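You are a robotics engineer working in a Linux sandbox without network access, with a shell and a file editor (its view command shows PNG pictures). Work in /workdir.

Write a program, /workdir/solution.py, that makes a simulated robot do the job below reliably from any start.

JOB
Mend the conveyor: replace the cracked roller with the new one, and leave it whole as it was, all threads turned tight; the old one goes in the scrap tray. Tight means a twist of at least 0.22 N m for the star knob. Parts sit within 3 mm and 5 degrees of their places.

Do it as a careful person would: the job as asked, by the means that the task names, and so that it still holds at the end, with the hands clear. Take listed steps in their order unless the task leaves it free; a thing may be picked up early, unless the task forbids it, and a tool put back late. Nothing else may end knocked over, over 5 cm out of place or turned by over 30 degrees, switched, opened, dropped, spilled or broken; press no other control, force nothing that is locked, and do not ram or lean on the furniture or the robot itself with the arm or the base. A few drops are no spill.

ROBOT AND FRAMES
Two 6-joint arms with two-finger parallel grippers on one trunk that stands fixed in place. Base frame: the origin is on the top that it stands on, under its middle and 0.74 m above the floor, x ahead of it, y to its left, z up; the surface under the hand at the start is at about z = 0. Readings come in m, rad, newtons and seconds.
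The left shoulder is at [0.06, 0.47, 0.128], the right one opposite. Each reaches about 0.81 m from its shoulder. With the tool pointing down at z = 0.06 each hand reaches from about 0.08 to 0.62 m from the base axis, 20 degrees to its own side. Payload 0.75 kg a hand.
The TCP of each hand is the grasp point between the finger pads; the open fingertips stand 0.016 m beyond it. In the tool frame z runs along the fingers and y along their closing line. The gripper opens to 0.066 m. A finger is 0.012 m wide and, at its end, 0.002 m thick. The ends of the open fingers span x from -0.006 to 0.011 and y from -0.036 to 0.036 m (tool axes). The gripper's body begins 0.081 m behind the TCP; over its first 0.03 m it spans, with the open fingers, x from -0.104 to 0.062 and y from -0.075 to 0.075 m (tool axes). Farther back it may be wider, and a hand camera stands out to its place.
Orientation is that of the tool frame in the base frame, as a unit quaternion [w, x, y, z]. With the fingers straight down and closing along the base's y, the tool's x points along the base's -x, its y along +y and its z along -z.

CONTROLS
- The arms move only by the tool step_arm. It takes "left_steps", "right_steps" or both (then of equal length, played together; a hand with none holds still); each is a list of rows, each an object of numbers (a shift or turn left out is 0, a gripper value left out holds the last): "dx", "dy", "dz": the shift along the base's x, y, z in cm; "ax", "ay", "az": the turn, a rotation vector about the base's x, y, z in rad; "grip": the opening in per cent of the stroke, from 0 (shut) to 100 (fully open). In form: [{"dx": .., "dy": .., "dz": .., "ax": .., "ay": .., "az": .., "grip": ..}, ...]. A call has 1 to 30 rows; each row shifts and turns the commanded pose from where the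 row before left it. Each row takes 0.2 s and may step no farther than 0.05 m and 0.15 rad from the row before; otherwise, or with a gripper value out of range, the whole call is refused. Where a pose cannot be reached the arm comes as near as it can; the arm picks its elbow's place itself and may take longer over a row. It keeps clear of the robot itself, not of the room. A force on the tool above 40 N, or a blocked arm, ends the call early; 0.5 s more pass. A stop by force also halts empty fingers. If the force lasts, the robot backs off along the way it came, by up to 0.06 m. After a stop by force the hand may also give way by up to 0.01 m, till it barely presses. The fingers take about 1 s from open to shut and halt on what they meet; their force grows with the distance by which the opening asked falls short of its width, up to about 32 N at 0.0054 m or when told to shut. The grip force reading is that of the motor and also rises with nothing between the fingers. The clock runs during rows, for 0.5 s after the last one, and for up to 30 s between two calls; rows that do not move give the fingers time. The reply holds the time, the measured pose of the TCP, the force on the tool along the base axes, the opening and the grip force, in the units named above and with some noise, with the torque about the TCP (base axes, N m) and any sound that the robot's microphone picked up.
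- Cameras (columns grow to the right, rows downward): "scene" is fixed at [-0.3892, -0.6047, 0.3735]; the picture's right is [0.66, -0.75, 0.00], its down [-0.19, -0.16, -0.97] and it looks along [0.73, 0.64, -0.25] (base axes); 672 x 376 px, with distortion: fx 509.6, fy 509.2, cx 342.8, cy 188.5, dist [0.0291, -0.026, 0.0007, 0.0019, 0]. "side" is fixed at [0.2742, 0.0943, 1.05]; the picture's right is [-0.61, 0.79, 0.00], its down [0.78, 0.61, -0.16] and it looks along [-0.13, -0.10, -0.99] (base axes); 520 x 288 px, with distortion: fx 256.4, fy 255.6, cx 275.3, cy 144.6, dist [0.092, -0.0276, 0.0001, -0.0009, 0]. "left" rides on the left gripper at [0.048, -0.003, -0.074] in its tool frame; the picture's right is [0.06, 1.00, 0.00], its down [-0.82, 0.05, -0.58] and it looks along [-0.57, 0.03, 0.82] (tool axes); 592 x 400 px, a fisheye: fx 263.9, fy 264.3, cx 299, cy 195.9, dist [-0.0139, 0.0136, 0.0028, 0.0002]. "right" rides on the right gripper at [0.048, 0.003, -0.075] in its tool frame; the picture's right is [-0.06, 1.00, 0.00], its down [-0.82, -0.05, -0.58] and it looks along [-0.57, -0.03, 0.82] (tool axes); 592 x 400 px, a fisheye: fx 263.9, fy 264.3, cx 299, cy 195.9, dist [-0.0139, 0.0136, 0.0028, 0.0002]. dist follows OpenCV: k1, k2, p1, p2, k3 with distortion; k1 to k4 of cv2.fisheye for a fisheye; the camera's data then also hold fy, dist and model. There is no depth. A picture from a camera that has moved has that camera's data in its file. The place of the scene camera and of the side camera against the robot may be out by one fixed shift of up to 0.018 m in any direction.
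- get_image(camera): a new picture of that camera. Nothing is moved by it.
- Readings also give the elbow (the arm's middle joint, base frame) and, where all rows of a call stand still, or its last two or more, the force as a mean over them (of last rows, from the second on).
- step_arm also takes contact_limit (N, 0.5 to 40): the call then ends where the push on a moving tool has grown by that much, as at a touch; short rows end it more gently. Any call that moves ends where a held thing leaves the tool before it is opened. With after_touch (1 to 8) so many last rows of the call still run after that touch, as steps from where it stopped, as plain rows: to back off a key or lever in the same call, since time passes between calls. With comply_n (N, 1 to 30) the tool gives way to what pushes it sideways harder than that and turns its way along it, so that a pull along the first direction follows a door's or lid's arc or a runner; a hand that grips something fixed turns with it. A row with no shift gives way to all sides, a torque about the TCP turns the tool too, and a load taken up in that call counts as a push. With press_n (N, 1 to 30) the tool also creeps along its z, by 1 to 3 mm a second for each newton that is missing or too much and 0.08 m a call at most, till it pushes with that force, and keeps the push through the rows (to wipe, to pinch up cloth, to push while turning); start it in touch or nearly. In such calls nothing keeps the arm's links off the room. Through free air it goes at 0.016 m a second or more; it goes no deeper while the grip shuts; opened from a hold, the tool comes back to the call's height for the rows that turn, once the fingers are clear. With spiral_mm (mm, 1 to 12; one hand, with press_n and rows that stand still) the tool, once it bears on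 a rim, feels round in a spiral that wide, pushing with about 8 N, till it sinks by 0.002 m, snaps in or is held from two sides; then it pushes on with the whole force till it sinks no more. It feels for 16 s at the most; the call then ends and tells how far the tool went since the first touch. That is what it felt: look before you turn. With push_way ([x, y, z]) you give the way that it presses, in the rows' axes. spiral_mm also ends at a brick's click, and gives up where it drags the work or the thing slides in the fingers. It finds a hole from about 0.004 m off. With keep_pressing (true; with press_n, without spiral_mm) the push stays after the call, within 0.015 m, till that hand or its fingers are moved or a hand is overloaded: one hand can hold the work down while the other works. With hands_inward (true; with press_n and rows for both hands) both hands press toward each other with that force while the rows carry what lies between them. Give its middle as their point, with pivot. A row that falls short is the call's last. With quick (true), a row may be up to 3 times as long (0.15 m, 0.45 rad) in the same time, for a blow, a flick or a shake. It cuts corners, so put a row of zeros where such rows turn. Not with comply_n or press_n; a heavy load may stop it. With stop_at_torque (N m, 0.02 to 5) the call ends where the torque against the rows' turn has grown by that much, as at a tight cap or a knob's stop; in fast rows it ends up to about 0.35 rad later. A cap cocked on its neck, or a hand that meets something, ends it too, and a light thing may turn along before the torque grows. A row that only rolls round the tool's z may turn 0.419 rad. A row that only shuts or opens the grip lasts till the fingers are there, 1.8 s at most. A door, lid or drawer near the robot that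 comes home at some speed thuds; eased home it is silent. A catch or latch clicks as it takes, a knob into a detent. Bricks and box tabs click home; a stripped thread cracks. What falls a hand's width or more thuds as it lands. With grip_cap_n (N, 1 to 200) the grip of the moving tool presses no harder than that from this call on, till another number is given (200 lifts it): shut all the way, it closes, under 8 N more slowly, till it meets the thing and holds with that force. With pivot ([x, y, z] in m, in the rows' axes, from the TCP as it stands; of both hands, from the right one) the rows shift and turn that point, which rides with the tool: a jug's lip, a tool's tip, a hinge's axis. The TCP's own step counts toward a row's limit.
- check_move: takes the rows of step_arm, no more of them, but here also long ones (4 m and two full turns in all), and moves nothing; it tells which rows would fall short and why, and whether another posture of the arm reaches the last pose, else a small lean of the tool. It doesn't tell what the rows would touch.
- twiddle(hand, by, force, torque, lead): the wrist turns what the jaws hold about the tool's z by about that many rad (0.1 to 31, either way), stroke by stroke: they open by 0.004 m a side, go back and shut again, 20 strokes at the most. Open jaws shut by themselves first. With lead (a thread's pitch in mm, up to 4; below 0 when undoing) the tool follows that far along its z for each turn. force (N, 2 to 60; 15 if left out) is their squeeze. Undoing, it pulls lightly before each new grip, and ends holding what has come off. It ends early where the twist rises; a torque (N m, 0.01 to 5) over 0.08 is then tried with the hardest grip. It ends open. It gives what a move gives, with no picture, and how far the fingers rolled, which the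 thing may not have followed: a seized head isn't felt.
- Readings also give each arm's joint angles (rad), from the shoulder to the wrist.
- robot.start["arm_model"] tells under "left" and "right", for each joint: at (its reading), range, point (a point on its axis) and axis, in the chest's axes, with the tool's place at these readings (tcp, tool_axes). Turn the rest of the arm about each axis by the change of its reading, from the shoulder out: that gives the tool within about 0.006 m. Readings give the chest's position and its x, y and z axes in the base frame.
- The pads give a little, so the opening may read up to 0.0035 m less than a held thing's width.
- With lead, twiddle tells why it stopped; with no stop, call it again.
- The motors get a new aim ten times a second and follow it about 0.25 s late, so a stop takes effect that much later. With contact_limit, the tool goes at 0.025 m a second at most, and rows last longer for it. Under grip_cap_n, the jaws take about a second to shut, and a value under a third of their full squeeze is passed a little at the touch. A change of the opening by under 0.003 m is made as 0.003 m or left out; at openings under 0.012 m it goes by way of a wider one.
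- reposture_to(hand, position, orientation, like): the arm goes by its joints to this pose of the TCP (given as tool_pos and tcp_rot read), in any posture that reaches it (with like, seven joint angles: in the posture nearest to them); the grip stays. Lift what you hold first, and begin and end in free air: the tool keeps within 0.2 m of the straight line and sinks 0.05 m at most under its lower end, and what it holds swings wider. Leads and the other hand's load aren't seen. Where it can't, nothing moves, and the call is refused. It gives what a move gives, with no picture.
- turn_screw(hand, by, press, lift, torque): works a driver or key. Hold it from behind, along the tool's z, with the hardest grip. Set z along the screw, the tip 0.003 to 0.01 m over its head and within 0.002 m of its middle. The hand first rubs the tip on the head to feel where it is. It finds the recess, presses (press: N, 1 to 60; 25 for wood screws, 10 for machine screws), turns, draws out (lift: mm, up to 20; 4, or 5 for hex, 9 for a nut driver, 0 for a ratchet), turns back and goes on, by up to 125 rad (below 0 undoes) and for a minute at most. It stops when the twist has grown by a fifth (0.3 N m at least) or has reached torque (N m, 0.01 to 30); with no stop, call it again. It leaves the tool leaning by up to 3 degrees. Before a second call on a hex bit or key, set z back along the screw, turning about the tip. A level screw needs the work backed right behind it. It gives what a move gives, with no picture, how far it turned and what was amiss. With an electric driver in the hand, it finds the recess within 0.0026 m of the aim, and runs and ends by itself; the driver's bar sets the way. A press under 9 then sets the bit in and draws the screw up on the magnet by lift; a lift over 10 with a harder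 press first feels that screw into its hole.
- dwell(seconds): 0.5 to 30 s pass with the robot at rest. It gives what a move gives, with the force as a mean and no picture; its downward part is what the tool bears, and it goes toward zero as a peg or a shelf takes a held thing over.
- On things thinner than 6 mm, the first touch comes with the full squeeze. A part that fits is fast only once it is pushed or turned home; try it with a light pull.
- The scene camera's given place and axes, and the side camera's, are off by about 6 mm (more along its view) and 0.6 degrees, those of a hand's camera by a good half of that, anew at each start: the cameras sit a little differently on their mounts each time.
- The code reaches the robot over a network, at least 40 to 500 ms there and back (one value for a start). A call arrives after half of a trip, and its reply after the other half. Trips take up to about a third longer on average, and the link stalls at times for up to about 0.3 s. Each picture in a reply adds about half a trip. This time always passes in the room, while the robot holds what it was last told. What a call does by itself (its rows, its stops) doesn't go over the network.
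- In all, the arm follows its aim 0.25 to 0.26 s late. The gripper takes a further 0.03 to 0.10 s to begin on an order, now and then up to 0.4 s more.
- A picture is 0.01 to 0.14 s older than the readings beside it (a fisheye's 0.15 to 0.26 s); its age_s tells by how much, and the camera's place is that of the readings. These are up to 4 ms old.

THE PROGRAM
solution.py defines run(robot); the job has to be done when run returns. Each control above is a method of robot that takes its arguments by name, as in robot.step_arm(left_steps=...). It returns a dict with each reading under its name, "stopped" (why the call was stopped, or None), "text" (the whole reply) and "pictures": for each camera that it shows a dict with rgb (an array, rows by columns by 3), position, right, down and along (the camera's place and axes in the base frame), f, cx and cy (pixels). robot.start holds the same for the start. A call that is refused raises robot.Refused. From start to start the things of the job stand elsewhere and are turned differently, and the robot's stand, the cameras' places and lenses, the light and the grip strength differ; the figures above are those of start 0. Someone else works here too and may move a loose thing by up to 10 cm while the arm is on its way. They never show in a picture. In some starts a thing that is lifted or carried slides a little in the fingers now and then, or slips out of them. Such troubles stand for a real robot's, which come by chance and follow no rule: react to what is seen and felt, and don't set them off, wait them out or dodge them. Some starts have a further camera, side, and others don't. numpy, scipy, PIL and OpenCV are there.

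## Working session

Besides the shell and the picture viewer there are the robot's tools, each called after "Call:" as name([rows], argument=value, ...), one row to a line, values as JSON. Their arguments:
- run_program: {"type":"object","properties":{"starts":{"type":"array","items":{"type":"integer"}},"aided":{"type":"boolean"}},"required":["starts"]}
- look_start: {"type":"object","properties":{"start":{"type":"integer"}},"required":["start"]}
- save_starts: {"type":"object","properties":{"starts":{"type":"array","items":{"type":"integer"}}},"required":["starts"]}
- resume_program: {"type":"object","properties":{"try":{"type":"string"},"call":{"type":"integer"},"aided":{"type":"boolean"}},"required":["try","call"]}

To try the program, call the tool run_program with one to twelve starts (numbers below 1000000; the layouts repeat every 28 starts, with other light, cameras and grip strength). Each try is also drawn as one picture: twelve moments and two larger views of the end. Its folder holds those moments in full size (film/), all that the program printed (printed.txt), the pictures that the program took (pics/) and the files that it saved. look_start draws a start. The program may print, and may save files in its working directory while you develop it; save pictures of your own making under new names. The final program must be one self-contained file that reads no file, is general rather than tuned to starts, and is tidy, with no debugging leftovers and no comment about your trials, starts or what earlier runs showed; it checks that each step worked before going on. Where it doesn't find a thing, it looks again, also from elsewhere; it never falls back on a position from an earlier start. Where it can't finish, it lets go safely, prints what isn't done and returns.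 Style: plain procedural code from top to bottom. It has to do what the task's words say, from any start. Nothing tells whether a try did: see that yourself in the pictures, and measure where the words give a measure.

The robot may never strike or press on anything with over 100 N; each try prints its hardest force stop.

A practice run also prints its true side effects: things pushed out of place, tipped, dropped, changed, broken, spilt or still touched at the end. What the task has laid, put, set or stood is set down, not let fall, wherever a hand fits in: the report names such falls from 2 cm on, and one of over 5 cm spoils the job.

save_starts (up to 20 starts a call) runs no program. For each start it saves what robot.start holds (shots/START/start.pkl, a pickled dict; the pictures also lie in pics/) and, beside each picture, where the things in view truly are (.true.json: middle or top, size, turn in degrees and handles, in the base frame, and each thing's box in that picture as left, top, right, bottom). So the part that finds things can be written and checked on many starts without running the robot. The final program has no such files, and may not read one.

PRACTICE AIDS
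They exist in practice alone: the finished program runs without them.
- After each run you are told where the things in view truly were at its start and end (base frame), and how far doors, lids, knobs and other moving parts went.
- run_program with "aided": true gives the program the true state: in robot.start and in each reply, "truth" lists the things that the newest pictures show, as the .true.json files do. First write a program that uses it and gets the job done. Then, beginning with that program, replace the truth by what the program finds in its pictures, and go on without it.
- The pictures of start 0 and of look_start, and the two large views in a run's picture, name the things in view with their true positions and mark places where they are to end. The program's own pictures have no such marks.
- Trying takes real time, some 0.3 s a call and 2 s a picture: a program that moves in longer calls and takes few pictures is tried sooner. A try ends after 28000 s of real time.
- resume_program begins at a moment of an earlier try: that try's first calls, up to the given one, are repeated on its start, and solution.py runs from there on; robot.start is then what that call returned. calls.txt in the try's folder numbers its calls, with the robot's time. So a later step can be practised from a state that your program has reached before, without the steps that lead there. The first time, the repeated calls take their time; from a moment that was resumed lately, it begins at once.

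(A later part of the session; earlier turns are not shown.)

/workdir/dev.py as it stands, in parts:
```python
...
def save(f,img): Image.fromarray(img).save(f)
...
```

Call:
run_program(starts=[216,217,218,219,220,221,222,223,224,225,226,227], aided=false)

```text
start 216: the program ran to its end; ended at 859 s after 466 calls; force stops 0; side effects: none; picture: runs/052_start216/film.png
truly, at the start (base frame, m): yellow roller middle [0.18, 0.12, 0.046], turned -90.0 degrees; yellow roller middle [0.18, 0.06, 0.046], turned -90.0 degrees; new roller middle [0.186, -0.28, 0.016], turned -65.0 degrees; yellow roller middle [0.18, -0.06, 0.046], turned -90.0 degrees; side guide middle [0.25, 0.03, 0.063], turned -90.0 degrees; side guide middle [0.11, 0.03, 0.063], turned 90.0 degrees; star knob middle [0.252, 0.029, 0.075], turned -90.0 degrees; star knob middle [0.108, 0.029, 0.075], turned -90.0 degrees; cracked roller middle [0.18, 0.0, 0.046], turned -90.0 degrees; scrap top [0.343, 0.298, 0.004], turned -62.0 degrees; leaflet middle [0.444, -0.074, 0.133], turned -75.0 degrees; scrap tray middle [0.343, 0.298, 0.018], turned -62.0 degrees
truly, at the end (base frame, m): yellow roller middle [0.18, 0.12, 0.046], turned -90.0 degrees; yellow roller middle [0.18, 0.06, 0.046], turned -90.0 degrees; new roller middle [0.18, 0.0, 0.045], turned -90.0 degrees; yellow roller middle [0.18, -0.06, 0.046], turned -90.0 degrees; side guide middle [0.25, 0.031, 0.063], turned -90.0 degrees; side guide middle [0.11, 0.03, 0.063], turned 90.0 degrees; star knob middle [0.251, 0.031, 0.075], turned 131.0 degrees; star knob middle [0.107, 0.03, 0.075], turned 163.0 degrees; cracked roller middle [0.341, 0.298, 0.02], turned 29.0 degrees; scrap top [0.343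, 0.298, 0.004], turned -62.0 degrees; scrap tray middle [0.343, 0.298, 0.018], turned -62.0 degrees; leaflet middle [0.444, -0.074, 0.133], turned -75.0 degrees
The conveyor is mended.

start 217: the program ran to its end; ended at 833 s after 440 calls; force stops 0; side effects: none; picture: runs/052_start217/film.png
truly, at the start (base frame, m): yellow roller middle [0.18, -0.03, 0.046], turned -90.0 degrees; yellow roller middle [0.18, -0.09, 0.046], turned -90.0 degrees; new roller middle [0.132, -0.273, 0.016], turned -107.0 degrees; yellow roller middle [0.18, -0.21, 0.046], turned -90.0 degrees; side guide middle [0.25, -0.12, 0.063], turned -90.0 degrees; side guide middle [0.11, -0.12, 0.063], turned 90.0 degrees; star knob middle [0.252, -0.121, 0.075], turned -90.0 degrees; star knob middle [0.108, -0.121, 0.075], turned -90.0 degrees; cracked roller middle [0.18, -0.15, 0.046], turned -90.0 degrees; scrap top [0.269, 0.1, 0.004], turned -93.0 degrees; leaflet middle [0.471, -0.157, 0.133], turned -94.0 degrees
truly, at the end (base frame, m): yellow roller middle [0.18, -0.03, 0.046], turned -90.0 degrees; yellow roller middle [0.18, -0.09, 0.046], turned -90.0 degrees; new roller middle [0.18, -0.15, 0.045], turned -90.0 degrees; yellow roller middle [0.18, -0.21, 0.046], turned -90.0 degrees; side guide middle [0.25, -0.119, 0.063], turned -90.0 degrees; side guide middle [0.11, -0.12, 0.063], turned 90.0 degrees; star knob middle [0.253, -0.12, 0.075], turned -16.0 degrees; star knob middle [0.109, -0.12, 0.075], turned -17.0 degrees; cracked roller middle [0.266, 0.1, 0.02], turned 178.0 degrees; scrap top [0.269, 0.1, 0.004], turned -93.0 degrees; leaflet middle [0.471, -0.157, 0.133], turned -94.0 degrees; scrap tray middle [0.269, 0.1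, 0.018], turned -93.0 degrees
The conveyor is mended.

start 218: the program ran to its end; ended at 806 s after 497 calls; force stops 0; side effects: none; picture: runs/052_start218/film.png
truly, at the start (base frame, m): yellow roller middle [0.23, 0.12, 0.046], turned -90.0 degrees; yellow roller middle [0.23, 0.06, 0.046], turned -90.0 degrees; new roller middle [0.255, -0.327, 0.016], turned 111.0 degrees; yellow roller middle [0.23, -0.06, 0.046], turned -90.0 degrees; side guide middle [0.3, 0.03, 0.063], turned -90.0 degrees; side guide middle [0.16, 0.03, 0.063], turned 90.0 degrees; star knob middle [0.302, 0.029, 0.075], turned -90.0 degrees; star knob middle [0.158, 0.029, 0.075], turned -90.0 degrees; cracked roller middle [0.23, 0.0, 0.046], turned -90.0 degrees; scrap top [0.259, 0.354, 0.004], turned -65.0 degrees; leaflet middle [0.476, -0.06, 0.133], turned -93.0 degrees; scrap tray middle [0.259, 0.354, 0.018], turned -65.0 degrees
truly, at the end (base frame, m): yellow roller middle [0.23, 0.12, 0.046], turned -90.0 degrees; yellow roller middle [0.23, 0.06, 0.046], turned -90.0 degrees; new roller middle [0.23, 0.0, 0.045], turned 90.0 degrees; yellow roller middle [0.23, -0.06, 0.046], turned -90.0 degrees; side guide middle [0.3, 0.031, 0.063], turned -90.0 degrees; side guide middle [0.16, 0.031, 0.063], turned 90.0 degrees; star knob middle [0.301, 0.031, 0.075], turned 128.0 degrees; star knob middle [0.157, 0.03, 0.075], turned 166.0 degrees; cracked roller middle [0.261, 0.355, 0.02], turned -155.0 degrees; scrap top [0.259, 0.354, 0.004], turned -65.0 degrees; scrap tray middle [0.259, 0.354, 0.018], turned -65.0 degrees; leaflet middle [0.476, -0.06, 0.133], turned -93.0 degrees
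The conveyor is mended.

start 219: the program ran to its end; ended at 868 s after 498 calls; force stops 0; side effects: none; picture: runs/052_start219/film.png
truly, at the start (base frame, m): yellow roller middle [0.18, 0.07, 0.046], turned -90.0 degrees; yellow roller middle [0.18, 0.01, 0.046], turned -90.0 degrees; new roller middle [0.004, -0.199, 0.016], turned 69.0 degrees; yellow roller middle [0.18, -0.11, 0.046], turned -90.0 degrees; side guide middle [0.25, -0.02, 0.063], turned -90.0 degrees; side guide middle [0.11, -0.02, 0.063], turned 90.0 degrees; star knob middle [0.252, -0.021, 0.075], turned -90.0 degrees; star knob middle [0.108, -0.021, 0.075], turned -90.0 degrees; cracked roller middle [0.18, -0.05, 0.046], turned -90.0 degrees; scrap top [0.137, 0.241, 0.004], turned -59.0 degrees; leaflet middle [0.45, -0.063, 0.133], turned -90.0 degrees; scrap tray middle [0.137, 0.241, 0.018], turned -59.0 degrees
truly, at the end (base frame, m): yellow roller middle [0.18, 0.07, 0.046], turned -90.0 degrees; yellow roller middle [0.18, 0.01, 0.046], turned -90.0 degrees; new roller middle [0.18, -0.05, 0.046], turned 90.0 degrees; yellow roller middle [0.18, -0.11, 0.046], turned -90.0 degrees; side guide middle [0.25, -0.02, 0.063], turned -90.0 degrees; side guide middle [0.11, -0.02, 0.063], turned 90.0 degrees; star knob middle [0.253, -0.019, 0.075], turned 54.0 degrees; star knob middle [0.109, -0.02, 0.075], turned -14.0 degrees; cracked roller middle [0.141, 0.242, 0.02], turned -148.0 degrees; scrap top [0.137, 0.241, 0.004], turned -59.0 degrees; scrap tray middle [0.137, 0.241, 0.018], turned -59.0 degrees; leaflet middle [0.45, -0.063, 0.133], turned -90.0 degrees
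The conveyor is mended.

start 220: the program ran to its end; ended at 790 s after 456 calls; force stops 0; side effects: none; picture: runs/052_start220/film.png
truly, at the start (base frame, m): yellow roller middle [0.33, 0.17, 0.046], turned -90.0 degrees; yellow roller middle [0.33, 0.11, 0.046], turned -90.0 degrees; new roller middle [0.164, -0.122, 0.016], turned 92.0 degrees; yellow roller middle [0.33, -0.01, 0.046], turned -90.0 degrees; side guide middle [0.4, 0.08, 0.063], turned -90.0 degrees; side guide middle [0.26, 0.08, 0.063], turned 90.0 degrees; star knob middle [0.402, 0.079, 0.075], turned -90.0 degrees; star knob middle [0.258, 0.079, 0.075], turned -90.0 degrees; cracked roller middle [0.33, 0.05, 0.046], turned -90.0 degrees; scrap top [0.377, 0.334, 0.004], turned -107.0 degrees; scrap tray middle [0.377, 0.334, 0.018], turned -107.0 degrees; leaflet middle [0.636, 0.076, 0.133], turned -86.0 degrees
truly, at the end (base frame, m): yellow roller middle [0.33, 0.17, 0.046], turned -90.0 degrees; yellow roller middle [0.33, 0.11, 0.046], turned -90.0 degrees; new roller middle [0.33, 0.05, 0.045], turned 90.0 degrees; yellow roller middle [0.33, -0.01, 0.046], turned -90.0 degrees; side guide middle [0.4, 0.08, 0.063], turned -90.0 degrees; side guide middle [0.26, 0.08, 0.063], turned 90.0 degrees; star knob middle [0.401, 0.081, 0.075], turned 126.0 degrees; star knob middle [0.259, 0.08, 0.075], turned -20.0 degrees; cracked roller middle [0.382, 0.332, 0.02], turned -18.0 degrees; scrap top [0.377, 0.334, 0.004], turned -107.0 degrees; scrap tray middle [0.377, 0.334, 0.018], turned -107.0 degrees
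The conveyor is mended.

start 221: the program ran to its end; ended at 836 s after 495 calls; force stops 0; side effects: none; picture: runs/052_start221/film.png
truly, at the start (base frame, m): yellow roller middle [0.33, 0.07, 0.046], turned -90.0 degrees; yellow roller middle [0.33, 0.01, 0.046], turned -90.0 degrees; new roller middle [0.119, -0.168, 0.016], turned 13.0 degrees; yellow roller middle [0.33, -0.11, 0.046], turned -90.0 degrees; side guide middle [0.4, -0.02, 0.063], turned -90.0 degrees; side guide middle [0.26, -0.02, 0.063], turned 90.0 degrees; star knob middle [0.402, -0.021, 0.075], turned -90.0 degrees; star knob middle [0.258, -0.021, 0.075], turned -90.0 degrees; cracked roller middle [0.33, -0.05, 0.046], turned -90.0 degrees; scrap top [0.288, 0.217, 0.004], turned -64.0 degrees; scrap tray middle [0.288, 0.217, 0.018], turned -64.0 degrees; leaflet middle [0.559, -0.132, 0.133], turned -96.0 degrees
truly, at the end (base frame, m): yellow roller middle [0.33, 0.07, 0.046], turned -90.0 degrees; yellow roller middle [0.33, 0.01, 0.046], turned -90.0 degrees; new roller middle [0.33, -0.05, 0.046], turned 90.0 degrees; yellow roller middle [0.33, -0.11, 0.046], turned -90.0 degrees; side guide middle [0.4, -0.02, 0.063], turned -90.0 degrees; side guide middle [0.26, -0.02, 0.063], turned 90.0 degrees; star knob middle [0.402, -0.021, 0.075], turned -87.0 degrees; star knob middle [0.258, -0.021, 0.075], turned -88.0 degrees; cracked roller middle [0.286, 0.22, 0.02], turned -154.0 degrees; scrap top [0.288, 0.217, 0.004], turned -64.0 degrees; scrap tray middle [0.288, 0.217, 0.018], turned -64.0 degrees; leaflet middle [0.559, -0.132, 0.133], turned -96.0 degrees
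The conveyor is mended.

start 222: the program ran to its end; ended at 930 s after 528 calls; force stops 0; side effects: none; picture: runs/052_start222/film.png
truly, at the start (base frame, m): yellow roller middle [0.33, 0.17, 0.046], turned -90.0 degrees; yellow roller middle [0.33, 0.11, 0.046], turned -90.0 degrees; new roller middle [0.387, -0.23, 0.016], turned 39.0 degrees; yellow roller middle [0.33, -0.01, 0.046], turned -90.0 degrees; side guide middle [0.4, 0.08, 0.063], turned -90.0 degrees; side guide middle [0.26, 0.08, 0.063], turned 90.0 degrees; star knob middle [0.402, 0.079, 0.075], turned -90.0 degrees; star knob middle [0.258, 0.079, 0.075], turned -90.0 degrees; cracked roller middle [0.33, 0.05, 0.046], turned -90.0 degrees; scrap top [0.388, 0.409, 0.004], turned -120.0 degrees; leaflet middle [0.566, -0.07, 0.133], turned -88.0 degrees; scrap tray middle [0.388, 0.409, 0.018], turned -120.0 degrees
truly, at the end (base frame, m): yellow roller middle [0.33, 0.17, 0.045], turned -90.0 degrees; yellow roller middle [0.331, 0.11, 0.046], turned -90.0 degrees; new roller middle [0.33, 0.05, 0.045], turned 90.0 degrees; yellow roller middle [0.33, -0.01, 0.046], turned -90.0 degrees; side guide middle [0.4, 0.08, 0.063], turned -90.0 degrees; side guide middle [0.26, 0.08, 0.063], turned 90.0 degrees; star knob middle [0.401, 0.081, 0.075], turned 127.0 degrees; star knob middle [0.258, 0.079, 0.075], turned -87.0 degrees; cracked roller middle [0.39, 0.408, 0.02], turned -31.0 degrees; scrap top [0.388, 0.409, 0.004], turned -120.0 degrees; scrap tray middle [0.388, 0.409, 0.018], turned -120.0 degrees; leaflet middle [0.566, -0.07, 0.133], turned -88.0 degrees
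The conveyor is mended.

start 223: the program ran to its end; ended at 829 s after 452 calls; force stops 0; side effects: none; picture: runs/052_start223/film.png
truly, at the start (base frame, m): yellow roller middle [0.23, -0.03, 0.046], turned -90.0 degrees; yellow roller middle [0.23, -0.09, 0.046], turned -90.0 degrees; new roller middle [0.078, -0.142, 0.016], turned -6.0 degrees; yellow roller middle [0.23, -0.21, 0.046], turned -90.0 degrees; side guide middle [0.3, -0.12, 0.063], turned -90.0 degrees; side guide middle [0.16, -0.12, 0.063], turned 90.0 degrees; star knob middle [0.302, -0.121, 0.075], turned -90.0 degrees; star knob middle [0.158, -0.121, 0.075], turned -90.0 degrees; cracked roller middle [0.23, -0.15, 0.046], turned -90.0 degrees; scrap top [0.417, 0.15, 0.004], turned -102.0 degrees; leaflet middle [0.471, -0.184, 0.133], turned -94.0 degrees
truly, at the end (base frame, m): yellow roller middle [0.23, -0.03, 0.046], turned -90.0 degrees; yellow roller middle [0.23, -0.09, 0.045], turned -90.0 degrees; new roller middle [0.231, -0.15, 0.045], turned -90.0 degrees; yellow roller middle [0.23, -0.21, 0.046], turned -90.0 degrees; side guide middle [0.3, -0.12, 0.063], turned -90.0 degrees; side guide middle [0.16, -0.12, 0.063], turned 90.0 degrees; star knob middle [0.303, -0.12, 0.075], turned -15.0 degrees; star knob middle [0.159, -0.12, 0.075], turned -12.0 degrees; cracked roller middle [0.417, 0.154, 0.02], turned 169.0 degrees; scrap top [0.417, 0.15, 0.004], turned -102.0 degrees; leaflet middle [0.471, -0.184, 0.133], turned -94.0 degrees; scrap tray middle [0.417, 0.15, 0.018], turned -102.0 degrees
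The conveyor is mended.

start 224: the program ran to its end; ended at 764 s after 477 calls; force stops 0; side effects: none; picture: runs/052_start224/film.png
truly, at the start (base frame, m): yellow roller middle [0.23, 0.07, 0.046], turned -90.0 degrees; yellow roller middle [0.23, 0.01, 0.046], turned -90.0 degrees; new roller middle [0.205, -0.339, 0.016], turned -60.0 degrees; yellow roller middle [0.23, -0.11, 0.046], turned -90.0 degrees; side guide middle [0.3, -0.02, 0.063], turned -90.0 degrees; side guide middle [0.16, -0.02, 0.063], turned 90.0 degrees; star knob middle [0.302, -0.021, 0.075], turned -90.0 degrees; star knob middle [0.158, -0.021, 0.075], turned -90.0 degrees; cracked roller middle [0.23, -0.05, 0.046], turned -90.0 degrees; scrap top [0.36, 0.293, 0.004], turned -60.0 degrees; leaflet middle [0.523, -0.06, 0.133], turned -90.0 degrees; scrap tray middle [0.36, 0.293, 0.018], turned -60.0 degrees
truly, at the end (base frame, m): yellow roller middle [0.23, 0.07, 0.046], turned -90.0 degrees; yellow roller middle [0.23, 0.01, 0.046], turned -90.0 degrees; new roller middle [0.23, -0.05, 0.045], turned -90.0 degrees; yellow roller middle [0.23, -0.11, 0.046], turned -90.0 degrees; side guide middle [0.3, -0.02, 0.063], turned -90.0 degrees; side guide middle [0.16, -0.02, 0.063], turned 90.0 degrees; star knob middle [0.302, -0.021, 0.075], turned -87.0 degrees; star knob middle [0.159, -0.02, 0.075], turned -18.0 degrees; cracked roller middle [0.357, 0.291, 0.02], turned 30.0 degrees; scrap top [0.36, 0.293, 0.004], turned -60.0 degrees; scrap tray middle [0.36, 0.293, 0.018], turned -60.0 degrees; leaflet middle [0.523, -0.06, 0.133], turned -90.0 degrees
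The conveyor is mended.

start 225: the program ran to its end; ended at 865 s after 479 calls; force stops 0; side effects: none; picture: runs/052_start225/film.png
truly, at the start (base frame, m): yellow roller middle [0.28, -0.03, 0.046], turned -90.0 degrees; yellow roller middle [0.28, -0.09, 0.046], turned -90.0 degrees; new roller middle [0.416, -0.327, 0.016], turned -156.0 degrees; yellow roller middle [0.28, -0.21, 0.046], turned -90.0 degrees; side guide middle [0.35, -0.12, 0.063], turned -90.0 degrees; side guide middle [0.21, -0.12, 0.063], turned 90.0 degrees; star knob middle [0.352, -0.121, 0.075], turned -90.0 degrees; star knob middle [0.208, -0.121, 0.075], turned -90.0 degrees; cracked roller middle [0.28, -0.15, 0.046], turned -90.0 degrees; scrap top [0.237, 0.168, 0.004], turned -59.0 degrees; scrap tray middle [0.237, 0.168, 0.018], turned -59.0 degrees; leaflet middle [0.601, -0.091, 0.133], turned -90.0 degrees
truly, at the end (base frame, m): yellow roller middle [0.28, -0.03, 0.046], turned -90.0 degrees; yellow roller middle [0.28, -0.09, 0.045], turned -90.0 degrees; new roller middle [0.281, -0.15, 0.046], turned -90.0 degrees; yellow roller middle [0.28, -0.21, 0.046], turned -90.0 degrees; side guide middle [0.35, -0.12, 0.063], turned -90.0 degrees; side guide middle [0.21, -0.12, 0.063], turned 90.0 degrees; star knob middle [0.353, -0.12, 0.075], turned -16.0 degrees; star knob middle [0.209, -0.12, 0.075], turned -15.0 degrees; cracked roller middle [0.241, 0.167, 0.02], turned -149.0 degrees; scrap top [0.237, 0.168, 0.004], turned -59.0 degrees; scrap tray middle [0.237, 0.168, 0.018], turned -59.0 degrees; leaflet middle [0.601, -0.091, 0.133], turned -90.0 degrees
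The conveyor is mended.

start 226: the program ran to its end; ended at 758 s after 473 calls; force stops 0; side effects: none; picture: runs/052_start226/film.png
truly, at the start (base frame, m): yellow roller middle [0.23, -0.03, 0.046], turned -90.0 degrees; yellow roller middle [0.23, -0.09, 0.046], turned -90.0 degrees; new roller middle [0.373, -0.086, 0.016], turned -171.0 degrees; yellow roller middle [0.23, -0.21, 0.046], turned -90.0 degrees; side guide middle [0.3, -0.12, 0.063], turned -90.0 degrees; side guide middle [0.16, -0.12, 0.063], turned 90.0 degrees; star knob middle [0.302, -0.121, 0.075], turned -90.0 degrees; star knob middle [0.158, -0.121, 0.075], turned -90.0 degrees; cracked roller middle [0.23, -0.15, 0.046], turned -90.0 degrees; scrap top [0.228, 0.159, 0.004], turned -67.0 degrees; leaflet middle [0.535, -0.214, 0.133], turned -96.0 degrees; scrap tray middle [0.228, 0.159, 0.018], turned -67.0 degrees
truly, at the end (base frame, m): yellow roller middle [0.23, -0.03, 0.046], turned -90.0 degrees; yellow roller middle [0.23, -0.09, 0.046], turned -90.0 degrees; new roller middle [0.231, -0.15, 0.045], turned -90.0 degrees; yellow roller middle [0.23, -0.21, 0.046], turned -90.0 degrees; side guide middle [0.3, -0.12, 0.063], turned -90.0 degrees; side guide middle [0.16, -0.12, 0.063], turned 90.0 degrees; star knob middle [0.303, -0.12, 0.075], turned -16.0 degrees; star knob middle [0.159, -0.12, 0.075], turned -13.0 degrees; cracked roller middle [0.233, 0.16, 0.02], turned -157.0 degrees; scrap top [0.228, 0.159, 0.004], turned -67.0 degrees; leaflet middle [0.535, -0.214, 0.133], turned -96.0 degrees; scrap tray middle [0.228, 0.159, 0.018], turned -67.0 degrees
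The conveyor is mended.

start 227: the program ran to its end; ended at 787 s after 481 calls; force stops 0; side effects: none; picture: runs/052_start227/film.png
truly, at the start (base frame, m): yellow roller middle [0.18, 0.02, 0.046], turned -90.0 degrees; yellow roller middle [0.18, -0.04, 0.046], turned -90.0 degrees; new roller middle [0.041, -0.256, 0.016], turned -71.0 degrees; yellow roller middle [0.18, -0.16, 0.046], turned -90.0 degrees; side guide middle [0.25, -0.07, 0.063], turned -90.0 degrees; side guide middle [0.11, -0.07, 0.063], turned 90.0 degrees; star knob middle [0.252, -0.071, 0.075], turned -90.0 degrees; star knob middle [0.108, -0.071, 0.075], turned -90.0 degrees; cracked roller middle [0.18, -0.1, 0.046], turned -90.0 degrees; scrap top [0.24, 0.195, 0.004], turned -70.0 degrees; leaflet middle [0.444, -0.15, 0.133], turned -104.0 degrees; scrap tray middle [0.24, 0.195, 0.018], turned -70.0 degrees
truly, at the end (base frame, m): yellow roller middle [0.18, 0.02, 0.046], turned -90.0 degrees; yellow roller middle [0.18, -0.04, 0.046], turned -90.0 degrees; new roller middle [0.179, -0.1, 0.046], turned -90.0 degrees; yellow roller middle [0.18, -0.16, 0.046], turned -90.0 degrees; side guide middle [0.25, -0.07, 0.063], turned -90.0 degrees; side guide middle [0.11, -0.07, 0.063], turned 90.0 degrees; star knob middle [0.253, -0.069, 0.075], turned 56.0 degrees; star knob middle [0.109, -0.07, 0.075], turned -14.0 degrees; cracked roller middle [0.239, 0.191, 0.02], turned -160.0 degrees; scrap top [0.24, 0.195, 0.004], turned -70.0 degrees; leaflet middle [0.444, -0.15, 0.133], turned -104.0 degrees; scrap tray middle [0.24, 0.195, 0.018], turned -70.0 degrees
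The conveyor is mended.
```

```bash
cd /workdir; ls runs/052_start222; head -5 runs/052_start222/calls.txt | cut -c1-300; tail -30 runs/052_start222/calls.txt | cut -c1-260
```

```text
calls.txt
film
film.png
pics
printed.txt
solution.py
1 0.9 s reposture_to
2 2.1 s step_arm
3 4.9 s step_arm
4 5.7 s reposture_to
5 7.5 s step_arm
499 863.2 s step_arm
500 866.5 s step_arm
501 870.8 s step_arm
502 871.8 s step_arm
503 872.8 s step_arm
504 874.0 s step_arm
505 877.5 s step_arm
506 881.8 s step_arm
507 882.8 s step_arm
508 883.8 s step_arm
509 885.0 s step_arm
510 891.6 s step_arm
511 893.8 s step_arm
512 898.0 s step_arm
513 899.0 s step_arm
514 900.2 s step_arm
515 906.8 s step_arm
516 908.2 s step_arm
517 909.0 s reposture_to
518 909.8 s step_arm
519 910.6 s step_arm
520 911.8 s step_arm
521 914.0 s step_arm
522 915.0 s step_arm
523 915.8 s reposture_to
524 922.4 s step_arm
525 924.5 s step_arm
526 924.5 s get_image
527 925.6 s reposture_to
528 930.2 s step_arm
```

View /workdir/runs/052_start222/film.png

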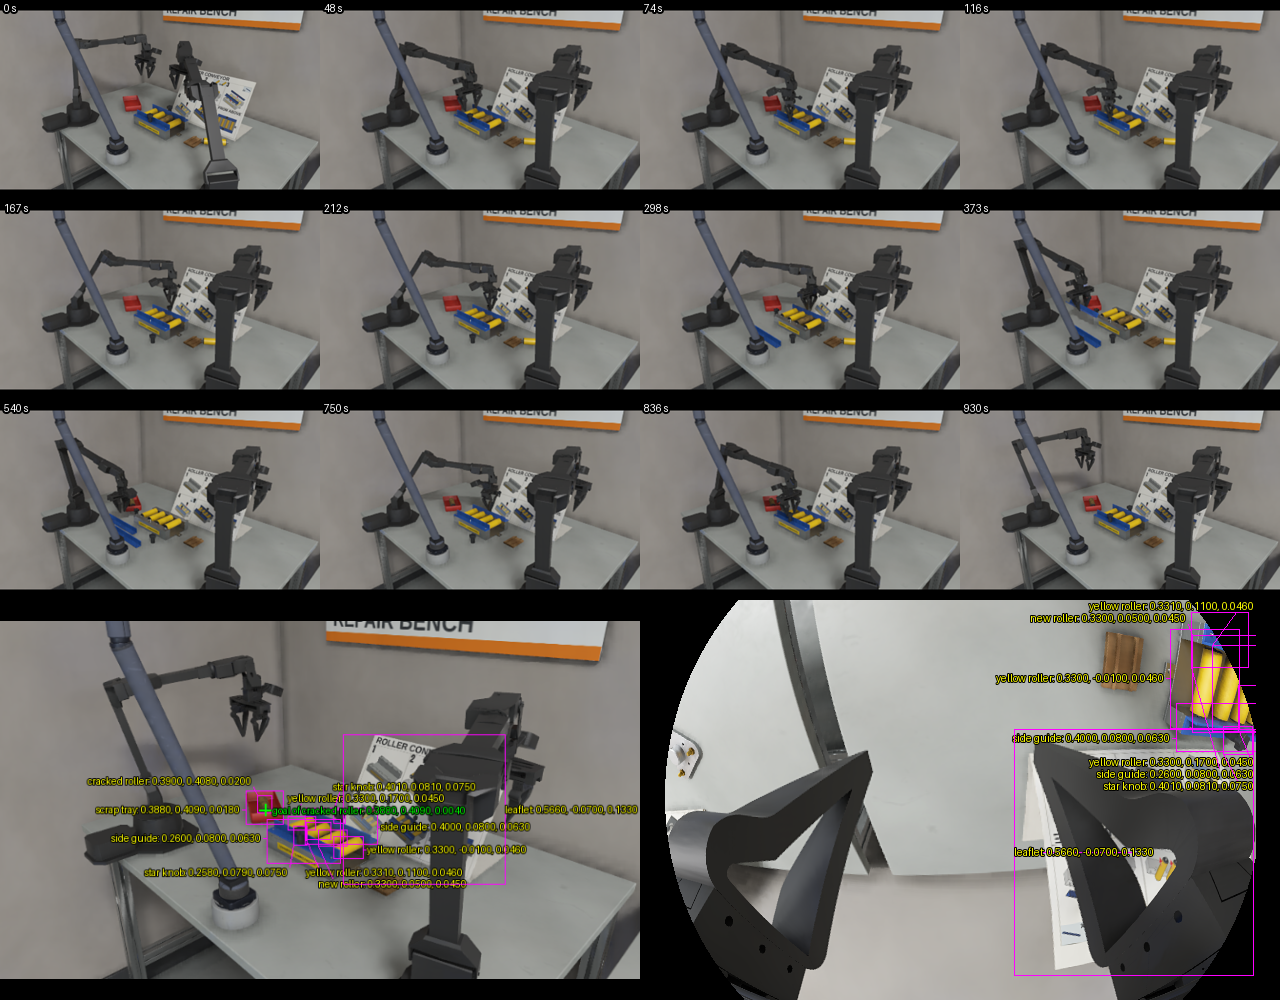

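```bash
cd /workdir; ls runs/052_start222/pics | head -8; cat runs/052_start222/pics/$(ls runs/052_start222/pics | grep json | sed -n 12p) | head -c 600; echo; for s in $(seq 216 227); do echo -n "$s: "; grep -c get_image runs/052_start$s/calls.txt; done; sed -n '/^26[0-9] 4[2-9]/,/^31[0-9] 57/p' runs/051_start13/o.txt | cut -c1-200 | head -80
```

```text
000_left.json
000_left.png
000_right.json
000_right.png
000_scene.json
000_scene.png
000_side.json
000_side.png
{"position": [0.2434, -0.0191, 0.1718], "right": [-0.2897, -0.957, -0.0111], "down": [-0.7633, 0.224, 0.6058], "along": [-0.5773, 0.184, -0.7955], "f": 263.9, "cx": 299.0, "cy": 195.9, "fy": 264.3, "dist": [-0.0139, 0.0136, 0.0028, 0.0002], "model": "fisheye", "age_s": 0.206}
216: 44
217: 44
218: 44
219: 49
220: 45
221: 44
222: 54
223: 44
224: 44
225: 46
226: 47
227: 44
260 423.2 locate right 218 0.87 [2.9, 0.2, 0.5] [0.3, 1.3, -0.5] at [-105.7, 46.4, 167.3] roll -2.8
260 423.2 in seat? near guide 0 [0.0, 0.0, 4.0] [0.0, 0.0, 0.0]
260 423.2 silhouette 3 0.83 [-120.2, -19.3, 7.0] tilt 129.8 pitch 1.1
260 423.2 spot near guide fallen guide 0 0.51 0.61 merit 0.83 [183.9, -35.4, 5.8] -88.1
260 423.2 spot near guide guide 0 0.51 0.49 merit 0.7 [181.2, -33.9, 8.7] -88.1
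260 423.2 spot near guide guide 0 0.5 0.68 merit 0.93 [181.8, -25.0, 0.7] -87.5
260 423.2 spot near guide fallen guide 0 0.49 0.76 merit 0.95 [186.4, -30.9, 10.3] -87.4
260 423.2 spot near guide fallen guide 0 0.47 0.84 merit 0.9 [186.7, -38.4, 31.0] -88.0
260 423.2 spot near guide guide 0 0.45 0.72 merit 0.92 [181.8, -37.8, 5.0] -87.9
260 423.2 spot near guide leaning guide 0 0.45 0.6 merit 0.81 [180.8, -25.5, 37.9] -88.5
260 423.2 spot near guide tented guide 0 0.44 0.97 merit 1.19 [178.1, -35.1, 1.4] -87.3
260 423.2 spot near guide leaning guide 0 0.43 0.56 merit 0.73 [187.3, -28.9, 21.9] -85.8
260 423.2 spot near guide tented guide 0 0.42 1.0 merit 1.2 [177.1, -36.4, 1.8] -88.1
260 423.2 spot near guide guide 0 0.41 0.41 merit 0.58 [182.1, -49.7, -5.9] -88.1
260 423.2 spot near guide guide 0 0.41 0.57 merit 0.75 [183.2, -43.2, 3.4] -87.6
260 423.2 spot near guide fallen guide 0 0.41 0.5 merit 0.66 [184.7, -50.2, -6.4] -88.1
260 423.2 FOUND near guide tented guide loose [-120.6, -18.9, 13.0] [([-135.2, -104.2, 13.0], 0, None), ([-124.8, -22.1, 5.0], 133, None)]
260 423.2 choose 1 of 12 cost 0.351 room -7.3 stretch 435.1 lean [27.5, 0.9]
261 454.1 travel right cost 6.4 [[178.6, 29.2, 240.0], [109.0, -38.7, 240.0]]
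265 464.8 locate right 195 0.87 [4.4, 0.2, -1.9] [-0.4, 1.3, -1.4] at [-174.8, -20.7, 100.8] roll 0.3
265 464.8 look near guide 0.93 [1.3, 1.7, -0.4] [-1.1, 1.7, -0.6] True
265 464.8 choose 1 of 12 cost 0.412 room -9.2 stretch 435.2 lean [27.5, 0.6]
267 466.8 travel right cost 6.0 [[109.8, -39.2, 240.0], [129.7, -35.6, 240.0]]
271 474.3 locate right 180 0.86 [5.3, -0.4, -3.0] [-0.5, 1.1, -1.5] at [-156.0, -17.7, 64.2] roll 0.3
271 474.3 look near guide 0.8 [0.1, 1.9, -0.4] [-1.2, 1.6, -0.1] True
271 474.3 choose 1 of 12 cost 0.479 room -10.9 stretch 437.6 lean [27.5, 0.6]
272 477.9   settle [0.8, -0.3, -0.7] [0.1, -0.0, 0.1] 1
273 478.9   lower 28.7 [-0.9, 0.2, 29.3] [0.3 0.8 2.5]
274 479.8   lower 24.7 [-1.0, 0.1, 27.9] [-2.  -1.5 10.9]
276 481.7   lower 21.8 [-1.8, 0.5, 25.7] [-1.2 -1.6  9.1]
277 482.7   lower 17.8 [-1.6, 1.3, 25.6] [-2.6 -2.7 17.3]
278 483.6 TROUBLE the near guide is not in the fingers
281 487.9 choose 4 of 9 cost 0.007 room 93.2 stretch 512.3 lean [0.0, 0.0]
282 488.7 travel right cost 0.6 [[128.9, -31.1, 150.0], [179.3, -32.3, 170.0]]
286 494.3 locate right 241 0.9 [3.9, 2.0, -1.3] [0.2, 1.1, -0.9] at [-107.0, -10.0, 166.1] roll 1.3
286 494.3 in seat? near guide 0.32 [-4.5, 0.0, -2.2] [0.0, 0.0, -0.0]
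286 494.3 choose 4 of 9 cost 0.008 room 87.0 stretch 512.1 lean [0.0, 0.0]
287 498.4 travel right cost 0.0 [[178.5, -27.6, 166.5], [179.3, -32.3, 170.0]]
289 502.6 locate right 217 0.89 [2.2, 2.0, -1.3] [0.2, 1.2, -0.9] at [-106.0, -14.3, 165.7] roll -0.8
289 502.6 in seat? near guide 0 [0.0, 0.0, 4.0] [0.0, 0.0, 0.0]
289 502.6 choose 1 of 9 cost 0.143 room 75.4 stretch 503.5 lean [0.0, 0.0]
290 505.5 travel right cost 0.0 [[180.5, -32.8, 166.2], [129.3, -32.3, 170.0]]
292 509.7 locate right 131 0.82 [2.7, 0.3, -1.5] [0.1, 1.2, -0.9] at [-152.7, -15.5, 170.2] roll -2.8
292 509.7 in seat? near guide 0 [0.0, 0.0, 4.0] [0.0, 0.0, 0.0]
292 509.7 silhouette 3 0.91 [-116.2, -19.0, 5.5] tilt 141.2 pitch 1.1
292 509.7 spot near guide fallen guide 0 0.74 0.51 merit 0.76 [149.6, -40.9, 22.7] 91.2
292 509.7 spot near guide guide 0 0.69 0.68 merit 0.95 [177.9, -37.2, 11.9] -89.0
292 509.7 spot near guide leaning guide 0 0.6 0.61 merit 0.83 [177.8, -38.6, 16.6] -88.7
292 509.7 spot near guide fallen guide 0 0.6 0.71 merit 1.0 [188.7, -26.6, 0.7] -89.2
292 509.7 spot near guide fallen guide 0 0.58 0.4 merit 0.55 [148.1, 5.0, 25.5] 91.1
292 509.7 spot near guide guide 0 0.57 0.77 merit 1.04 [186.5, -23.0, -1.7] -89.2
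292 509.7 spot near guide tented guide 0 0.57 0.81 merit 1.08 [182.2, -36.4, -1.0] -89.2
292 509.7 spot near guide guide 0 0.54 0.56 merit 0.76 [177.9, -37.2, 11.9] -89.0
292 509.7 spot near guide fallen guide 0 0.54 0.48 merit 0.75 [189.3, -75.0, -0.3] -89.0
292 509.7 spot near guide fallen guide 0 0.51 0.61 merit 0.84 [189.2, -43.6, 4.9] -89.2
292 509.7 spot near guide tented guide 0 0.51 0.98 merit 1.23 [181.9, -35.6, -0.9] -89.1
292 509.7 spot near guide leaning guide 0 0.51 0.66 merit 0.86 [187.5, -38.0, 13.5] -89.3
292 509.7 spot near guide leaning guide 0 0.49 0.45 merit 0.6 [176.6, 3.1, 19.7] -88.8
292 509.7 spot near guide leaning guide 0 0.48 0.47 merit 0.69 [188.4, 2.5, 43.0] -90.2
292 509.7 spot near guide guide 0 0.48 0.65 merit 0.88 [186.5, -22.9, -1.8] -89.2
292 509.7 spot near guide guide 0 0.48 0.59 merit 0.77 [178.9, -74.1, 9.8] -88.9
292 509.7 FOUND near guide tented guide loose [-115.8, -17.8, 13.0] [([-131.2, -103.2, 13.0], 0, None), ([-120.8, -21.1, 5.0], 133, None)]
292 509.7 choose 1 of 12 cost 0.451 room -7.3 stretch 437.1 lean [27.5, 0.4]
293 540.5 travel right cost 4.9 [[131.8, -34.8, 240.0], [113.7, -36.5, 240.0]]
297 550.4 locate right 197 0.89 [4.0, 0.0, -3.2] [-0.5, 1.1, -1.3] at [-170.3, -19.5, 102.3] roll 0.3
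297 550.4 look near guide 0.96 [0.2, 1.5, -0.5] [-1.1, 2.0, -0.8] True
297 550.4 choose 1 of 12 cost 0.524 room -9.5 stretch 438.4 lean [27.5, 0.1]
299 552.5 travel right cost 3.9 [[114.4, -37.7, 240.0], [133.5, -33.9, 240.0]]
303 559.5 locate right 168 0.82 [4.9, -0.3, -3.5] [-0.6, 0.9, -1.6] at [-151.4, -15.1, 65.3] roll 0.3
303 559.5 look near guide 0.82 [-0.1, 1.2, -0.4] [-1.2, 1.4, 0.0] True
303 559.5 choose 3 of 12 cost 0.526 room -11.9 stretch 493.9 lean [-27.5, -0.1]
306 566.8   settle [12.5, -7.9, -3.9] [-2.1, -0.1, -2.4] 2
307 567.8   lower 31.9 [-12.5, 7.9, 35.9] [-2.1 18.5 13. ]
308 568.7   lower 27.9 [-12.4, 7.9, 36.0] [-2.9 15.9 15.7]
310 570.6   lower 29.3 [-8.8, 8.4, 33.2] [-0.5 23.9 13.8]
```

```bash
cd /workdir; python3 - <<'E'
import glob,json,os
from PIL import Image,ImageDraw
for s in (222,219,226,225,220):
    fs=[f for f in sorted(glob.glob(f'runs/052_start{s}/pics/*.png')) if not os.path.basename(f).startswith('000')]
    print(s,len(fs),[ (os.path.basename(f)[:5],round(json.load(open(f[:-3]+'json'))['position'][2],2)) for f in fs])
    fs=fs[6:]
    W,H=222,150;n=8
    sheet=Image.new('RGB',(W*n,H*((len(fs)+n-1)//n)))
    for i,f in enumerate(fs):
        im=Image.open(f).convert('RGB').resize((W,H));ImageDraw.Draw(im).text((2,2),os.path.basename(f)[:5],fill=(255,255,0));sheet.paste(im,(W*(i%n),H*(i//n)))
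    sheet.save(f'/tmp/sheet_{s}.png')
E
```

```text
222 54 [('007_l', 0.38), ('009_l', 0.37), ('012_l', 0.38), ('019_r', 0.38), ('022_r', 0.38), ('024_r', 0.38), ('032_l', 0.21), ('083_l', 0.17), ('101_l', 0.22), ('150_l', 0.17), ('163_l', 0.2), ('176_l', 0.16), ('190_l', 0.2), ('208_l', 0.25), ('212_l', 0.24), ('217_l', 0.24), ('221_l', 0.22), ('239_l', 0.15), ('251_l', 0.25), ('256_l', 0.24), ('259_l', 0.24), ('265_l', 0.17), ('275_l', 0.27), ('279_l', 0.16), ('280_l', 0.16), ('289_l', 0.15), ('295_r', 0.18), ('298_r', 0.18), ('304_r', 0.14), ('313_r', 0.17), ('317_r', 0.15), ('333_r', 0.17), ('340_l', 0.19), ('346_l', 0.15), ('355_l', 0.19), ('357_l', 0.18), ('374_l', 0.2), ('377_l', 0.19), ('382_l', 0.15), ('391_l', 0.2), ('394_l', 0.18), ('409_l', 0.2), ('412_l', 0.21), ('416_l', 0.16), ('422_l', 0.2), ('426_l', 0.17), ('438_l', 0.22), ('442_l', 0.2), ('499_l', 0.22), ('503_l', 0.2), ('508_l', 0.17), ('517_l', 0.22), ('519_l', 0.2), ('577_l', 0.22)]
219 49 [('006_l', 0.38), ('008_l', 0.37), ('010_l', 0.38), ('018_r', 0.38), ('020_r', 0.38), ('022_r', 0.38), ('026_r', 0.22), ('088_r', 0.18), ('103_r', 0.22), ('155_r', 0.18), ('169_r', 0.2), ('183_r', 0.16), ('198_r', 0.19), ('212_r', 0.16), ('228_l', 0.16), ('242_l', 0.25), ('246_l', 0.15), ('247_l', 0.15), ('256_l', 0.15), ('263_r', 0.18), ('269_r', 0.14), ('277_r', 0.18), ('280_r', 0.15), ('294_r', 0.17), ('297_r', 0.19), ('302_r', 0.15), ('313_r', 0.19), ('315_r', 0.18), ('331_r', 0.2), ('336_r', 0.19), ('341_r', 0.15), ('355_r', 0.25), ('358_r', 0.24), ('362_r', 0.25), ('366_r', 0.19), ('371_r', 0.15), ('381_r', 0.19), ('386_r', 0.18), ('398_r', 0.2), ('402_r', 0.21), ('406_r', 0.17), ('415_r', 0.22), ('418_r', 0.2), ('472_r', 0.22), ('476_r', 0.2), ('480_r', 0.17), ('491_r', 0.21), ('495_r', 0.2), ('547_r', 0.22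)]
226 47 [('006_l', 0.38), ('008_l', 0.38), ('010_l', 0.38), ('018_r', 0.38), ('020_r', 0.38), ('022_r', 0.38), ('027_r', 0.22), ('083_r', 0.18), ('098_r', 0.22), ('150_r', 0.17), ('163_r', 0.2), ('175_r', 0.16), ('188_r', 0.2), ('203_r', 0.16), ('221_l', 0.15), ('232_l', 0.26), ('237_l', 0.15), ('238_l', 0.15), ('247_l', 0.14), ('255_r', 0.18), ('260_r', 0.14), ('265_r', 0.24), ('269_r', 0.18), ('274_r', 0.14), ('283_r', 0.17), ('285_r', 0.15), ('302_r', 0.17), ('305_r', 0.19), ('311_r', 0.15), ('319_r', 0.19), ('321_r', 0.18), ('333_r', 0.2), ('336_r', 0.19), ('341_r', 0.15), ('351_r', 0.19), ('353_r', 0.18), ('368_r', 0.2), ('373_r', 0.2), ('377_r', 0.17), ('385_r', 0.22), ('387_r', 0.21), ('447_r', 0.22), ('450_r', 0.21), ('454_r', 0.17), ('462_r', 0.22), ('465_r', 0.2), ('520_r', 0.22)]
225 46 [('006_l', 0.39), ('008_l', 0.38), ('010_l', 0.38), ('018_r', 0.38), ('020_r', 0.38), ('022_r', 0.38), ('026_r', 0.22), ('080_r', 0.17), ('095_r', 0.22), ('147_r', 0.17), ('160_r', 0.2), ('174_r', 0.16), ('187_r', 0.19), ('200_r', 0.16), ('218_l', 0.13), ('233_l', 0.27), ('237_l', 0.13), ('238_l', 0.13), ('248_l', 0.12), ('257_r', 0.18), ('262_r', 0.14), ('271_r', 0.17), ('273_r', 0.16), ('286_r', 0.17), ('289_r', 0.19), ('295_r', 0.15), ('303_r', 0.19), ('306_r', 0.18), ('322_r', 0.2), ('325_r', 0.19), ('330_r', 0.15), ('339_r', 0.19), ('341_r', 0.18), ('358_r', 0.2), ('361_r', 0.21), ('365_r', 0.17), ('373_r', 0.22), ('376_r', 0.2), ('437_r', 0.22), ('440_r', 0.21), ('444_r', 0.17), ('449_r', 0.21), ('453_r', 0.17), ('461_r', 0.22), ('464_r', 0.2), ('526_r', 0.22)]
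220 45 [('006_l', 0.38), ('008_l', 0.38), ('010_l', 0.37), ('017_r', 0.38), ('019_r', 0.38), ('021_r', 0.38), ('029_l', 0.21), ('081_l', 0.17), ('098_l', 0.22), ('154_l', 0.17), ('167_l', 0.2), ('180_l', 0.16), ('193_l', 0.2), ('204_l', 0.16), ('218_l', 0.18), ('226_l', 0.27), ('229_l', 0.16), ('230_l', 0.16), ('240_l', 0.15), ('246_l', 0.18), ('250_l', 0.17), ('255_l', 0.14), ('265_l', 0.17), ('268_l', 0.16), ('280_l', 0.17), ('284_l', 0.19), ('290_l', 0.15), ('299_l', 0.19), ('302_l', 0.18), ('317_l', 0.21), ('321_l', 0.19), ('327_l', 0.15), ('335_l', 0.19), ('337_l', 0.18), ('352_l', 0.2), ('355_l', 0.21), ('359_l', 0.17), ('367_l', 0.21), ('371_l', 0.2), ('427_l', 0.22), ('431_l', 0.2), ('436_l', 0.17), ('446_l', 0.22), ('448_l', 0.2), ('501_l', 0.22)]
```

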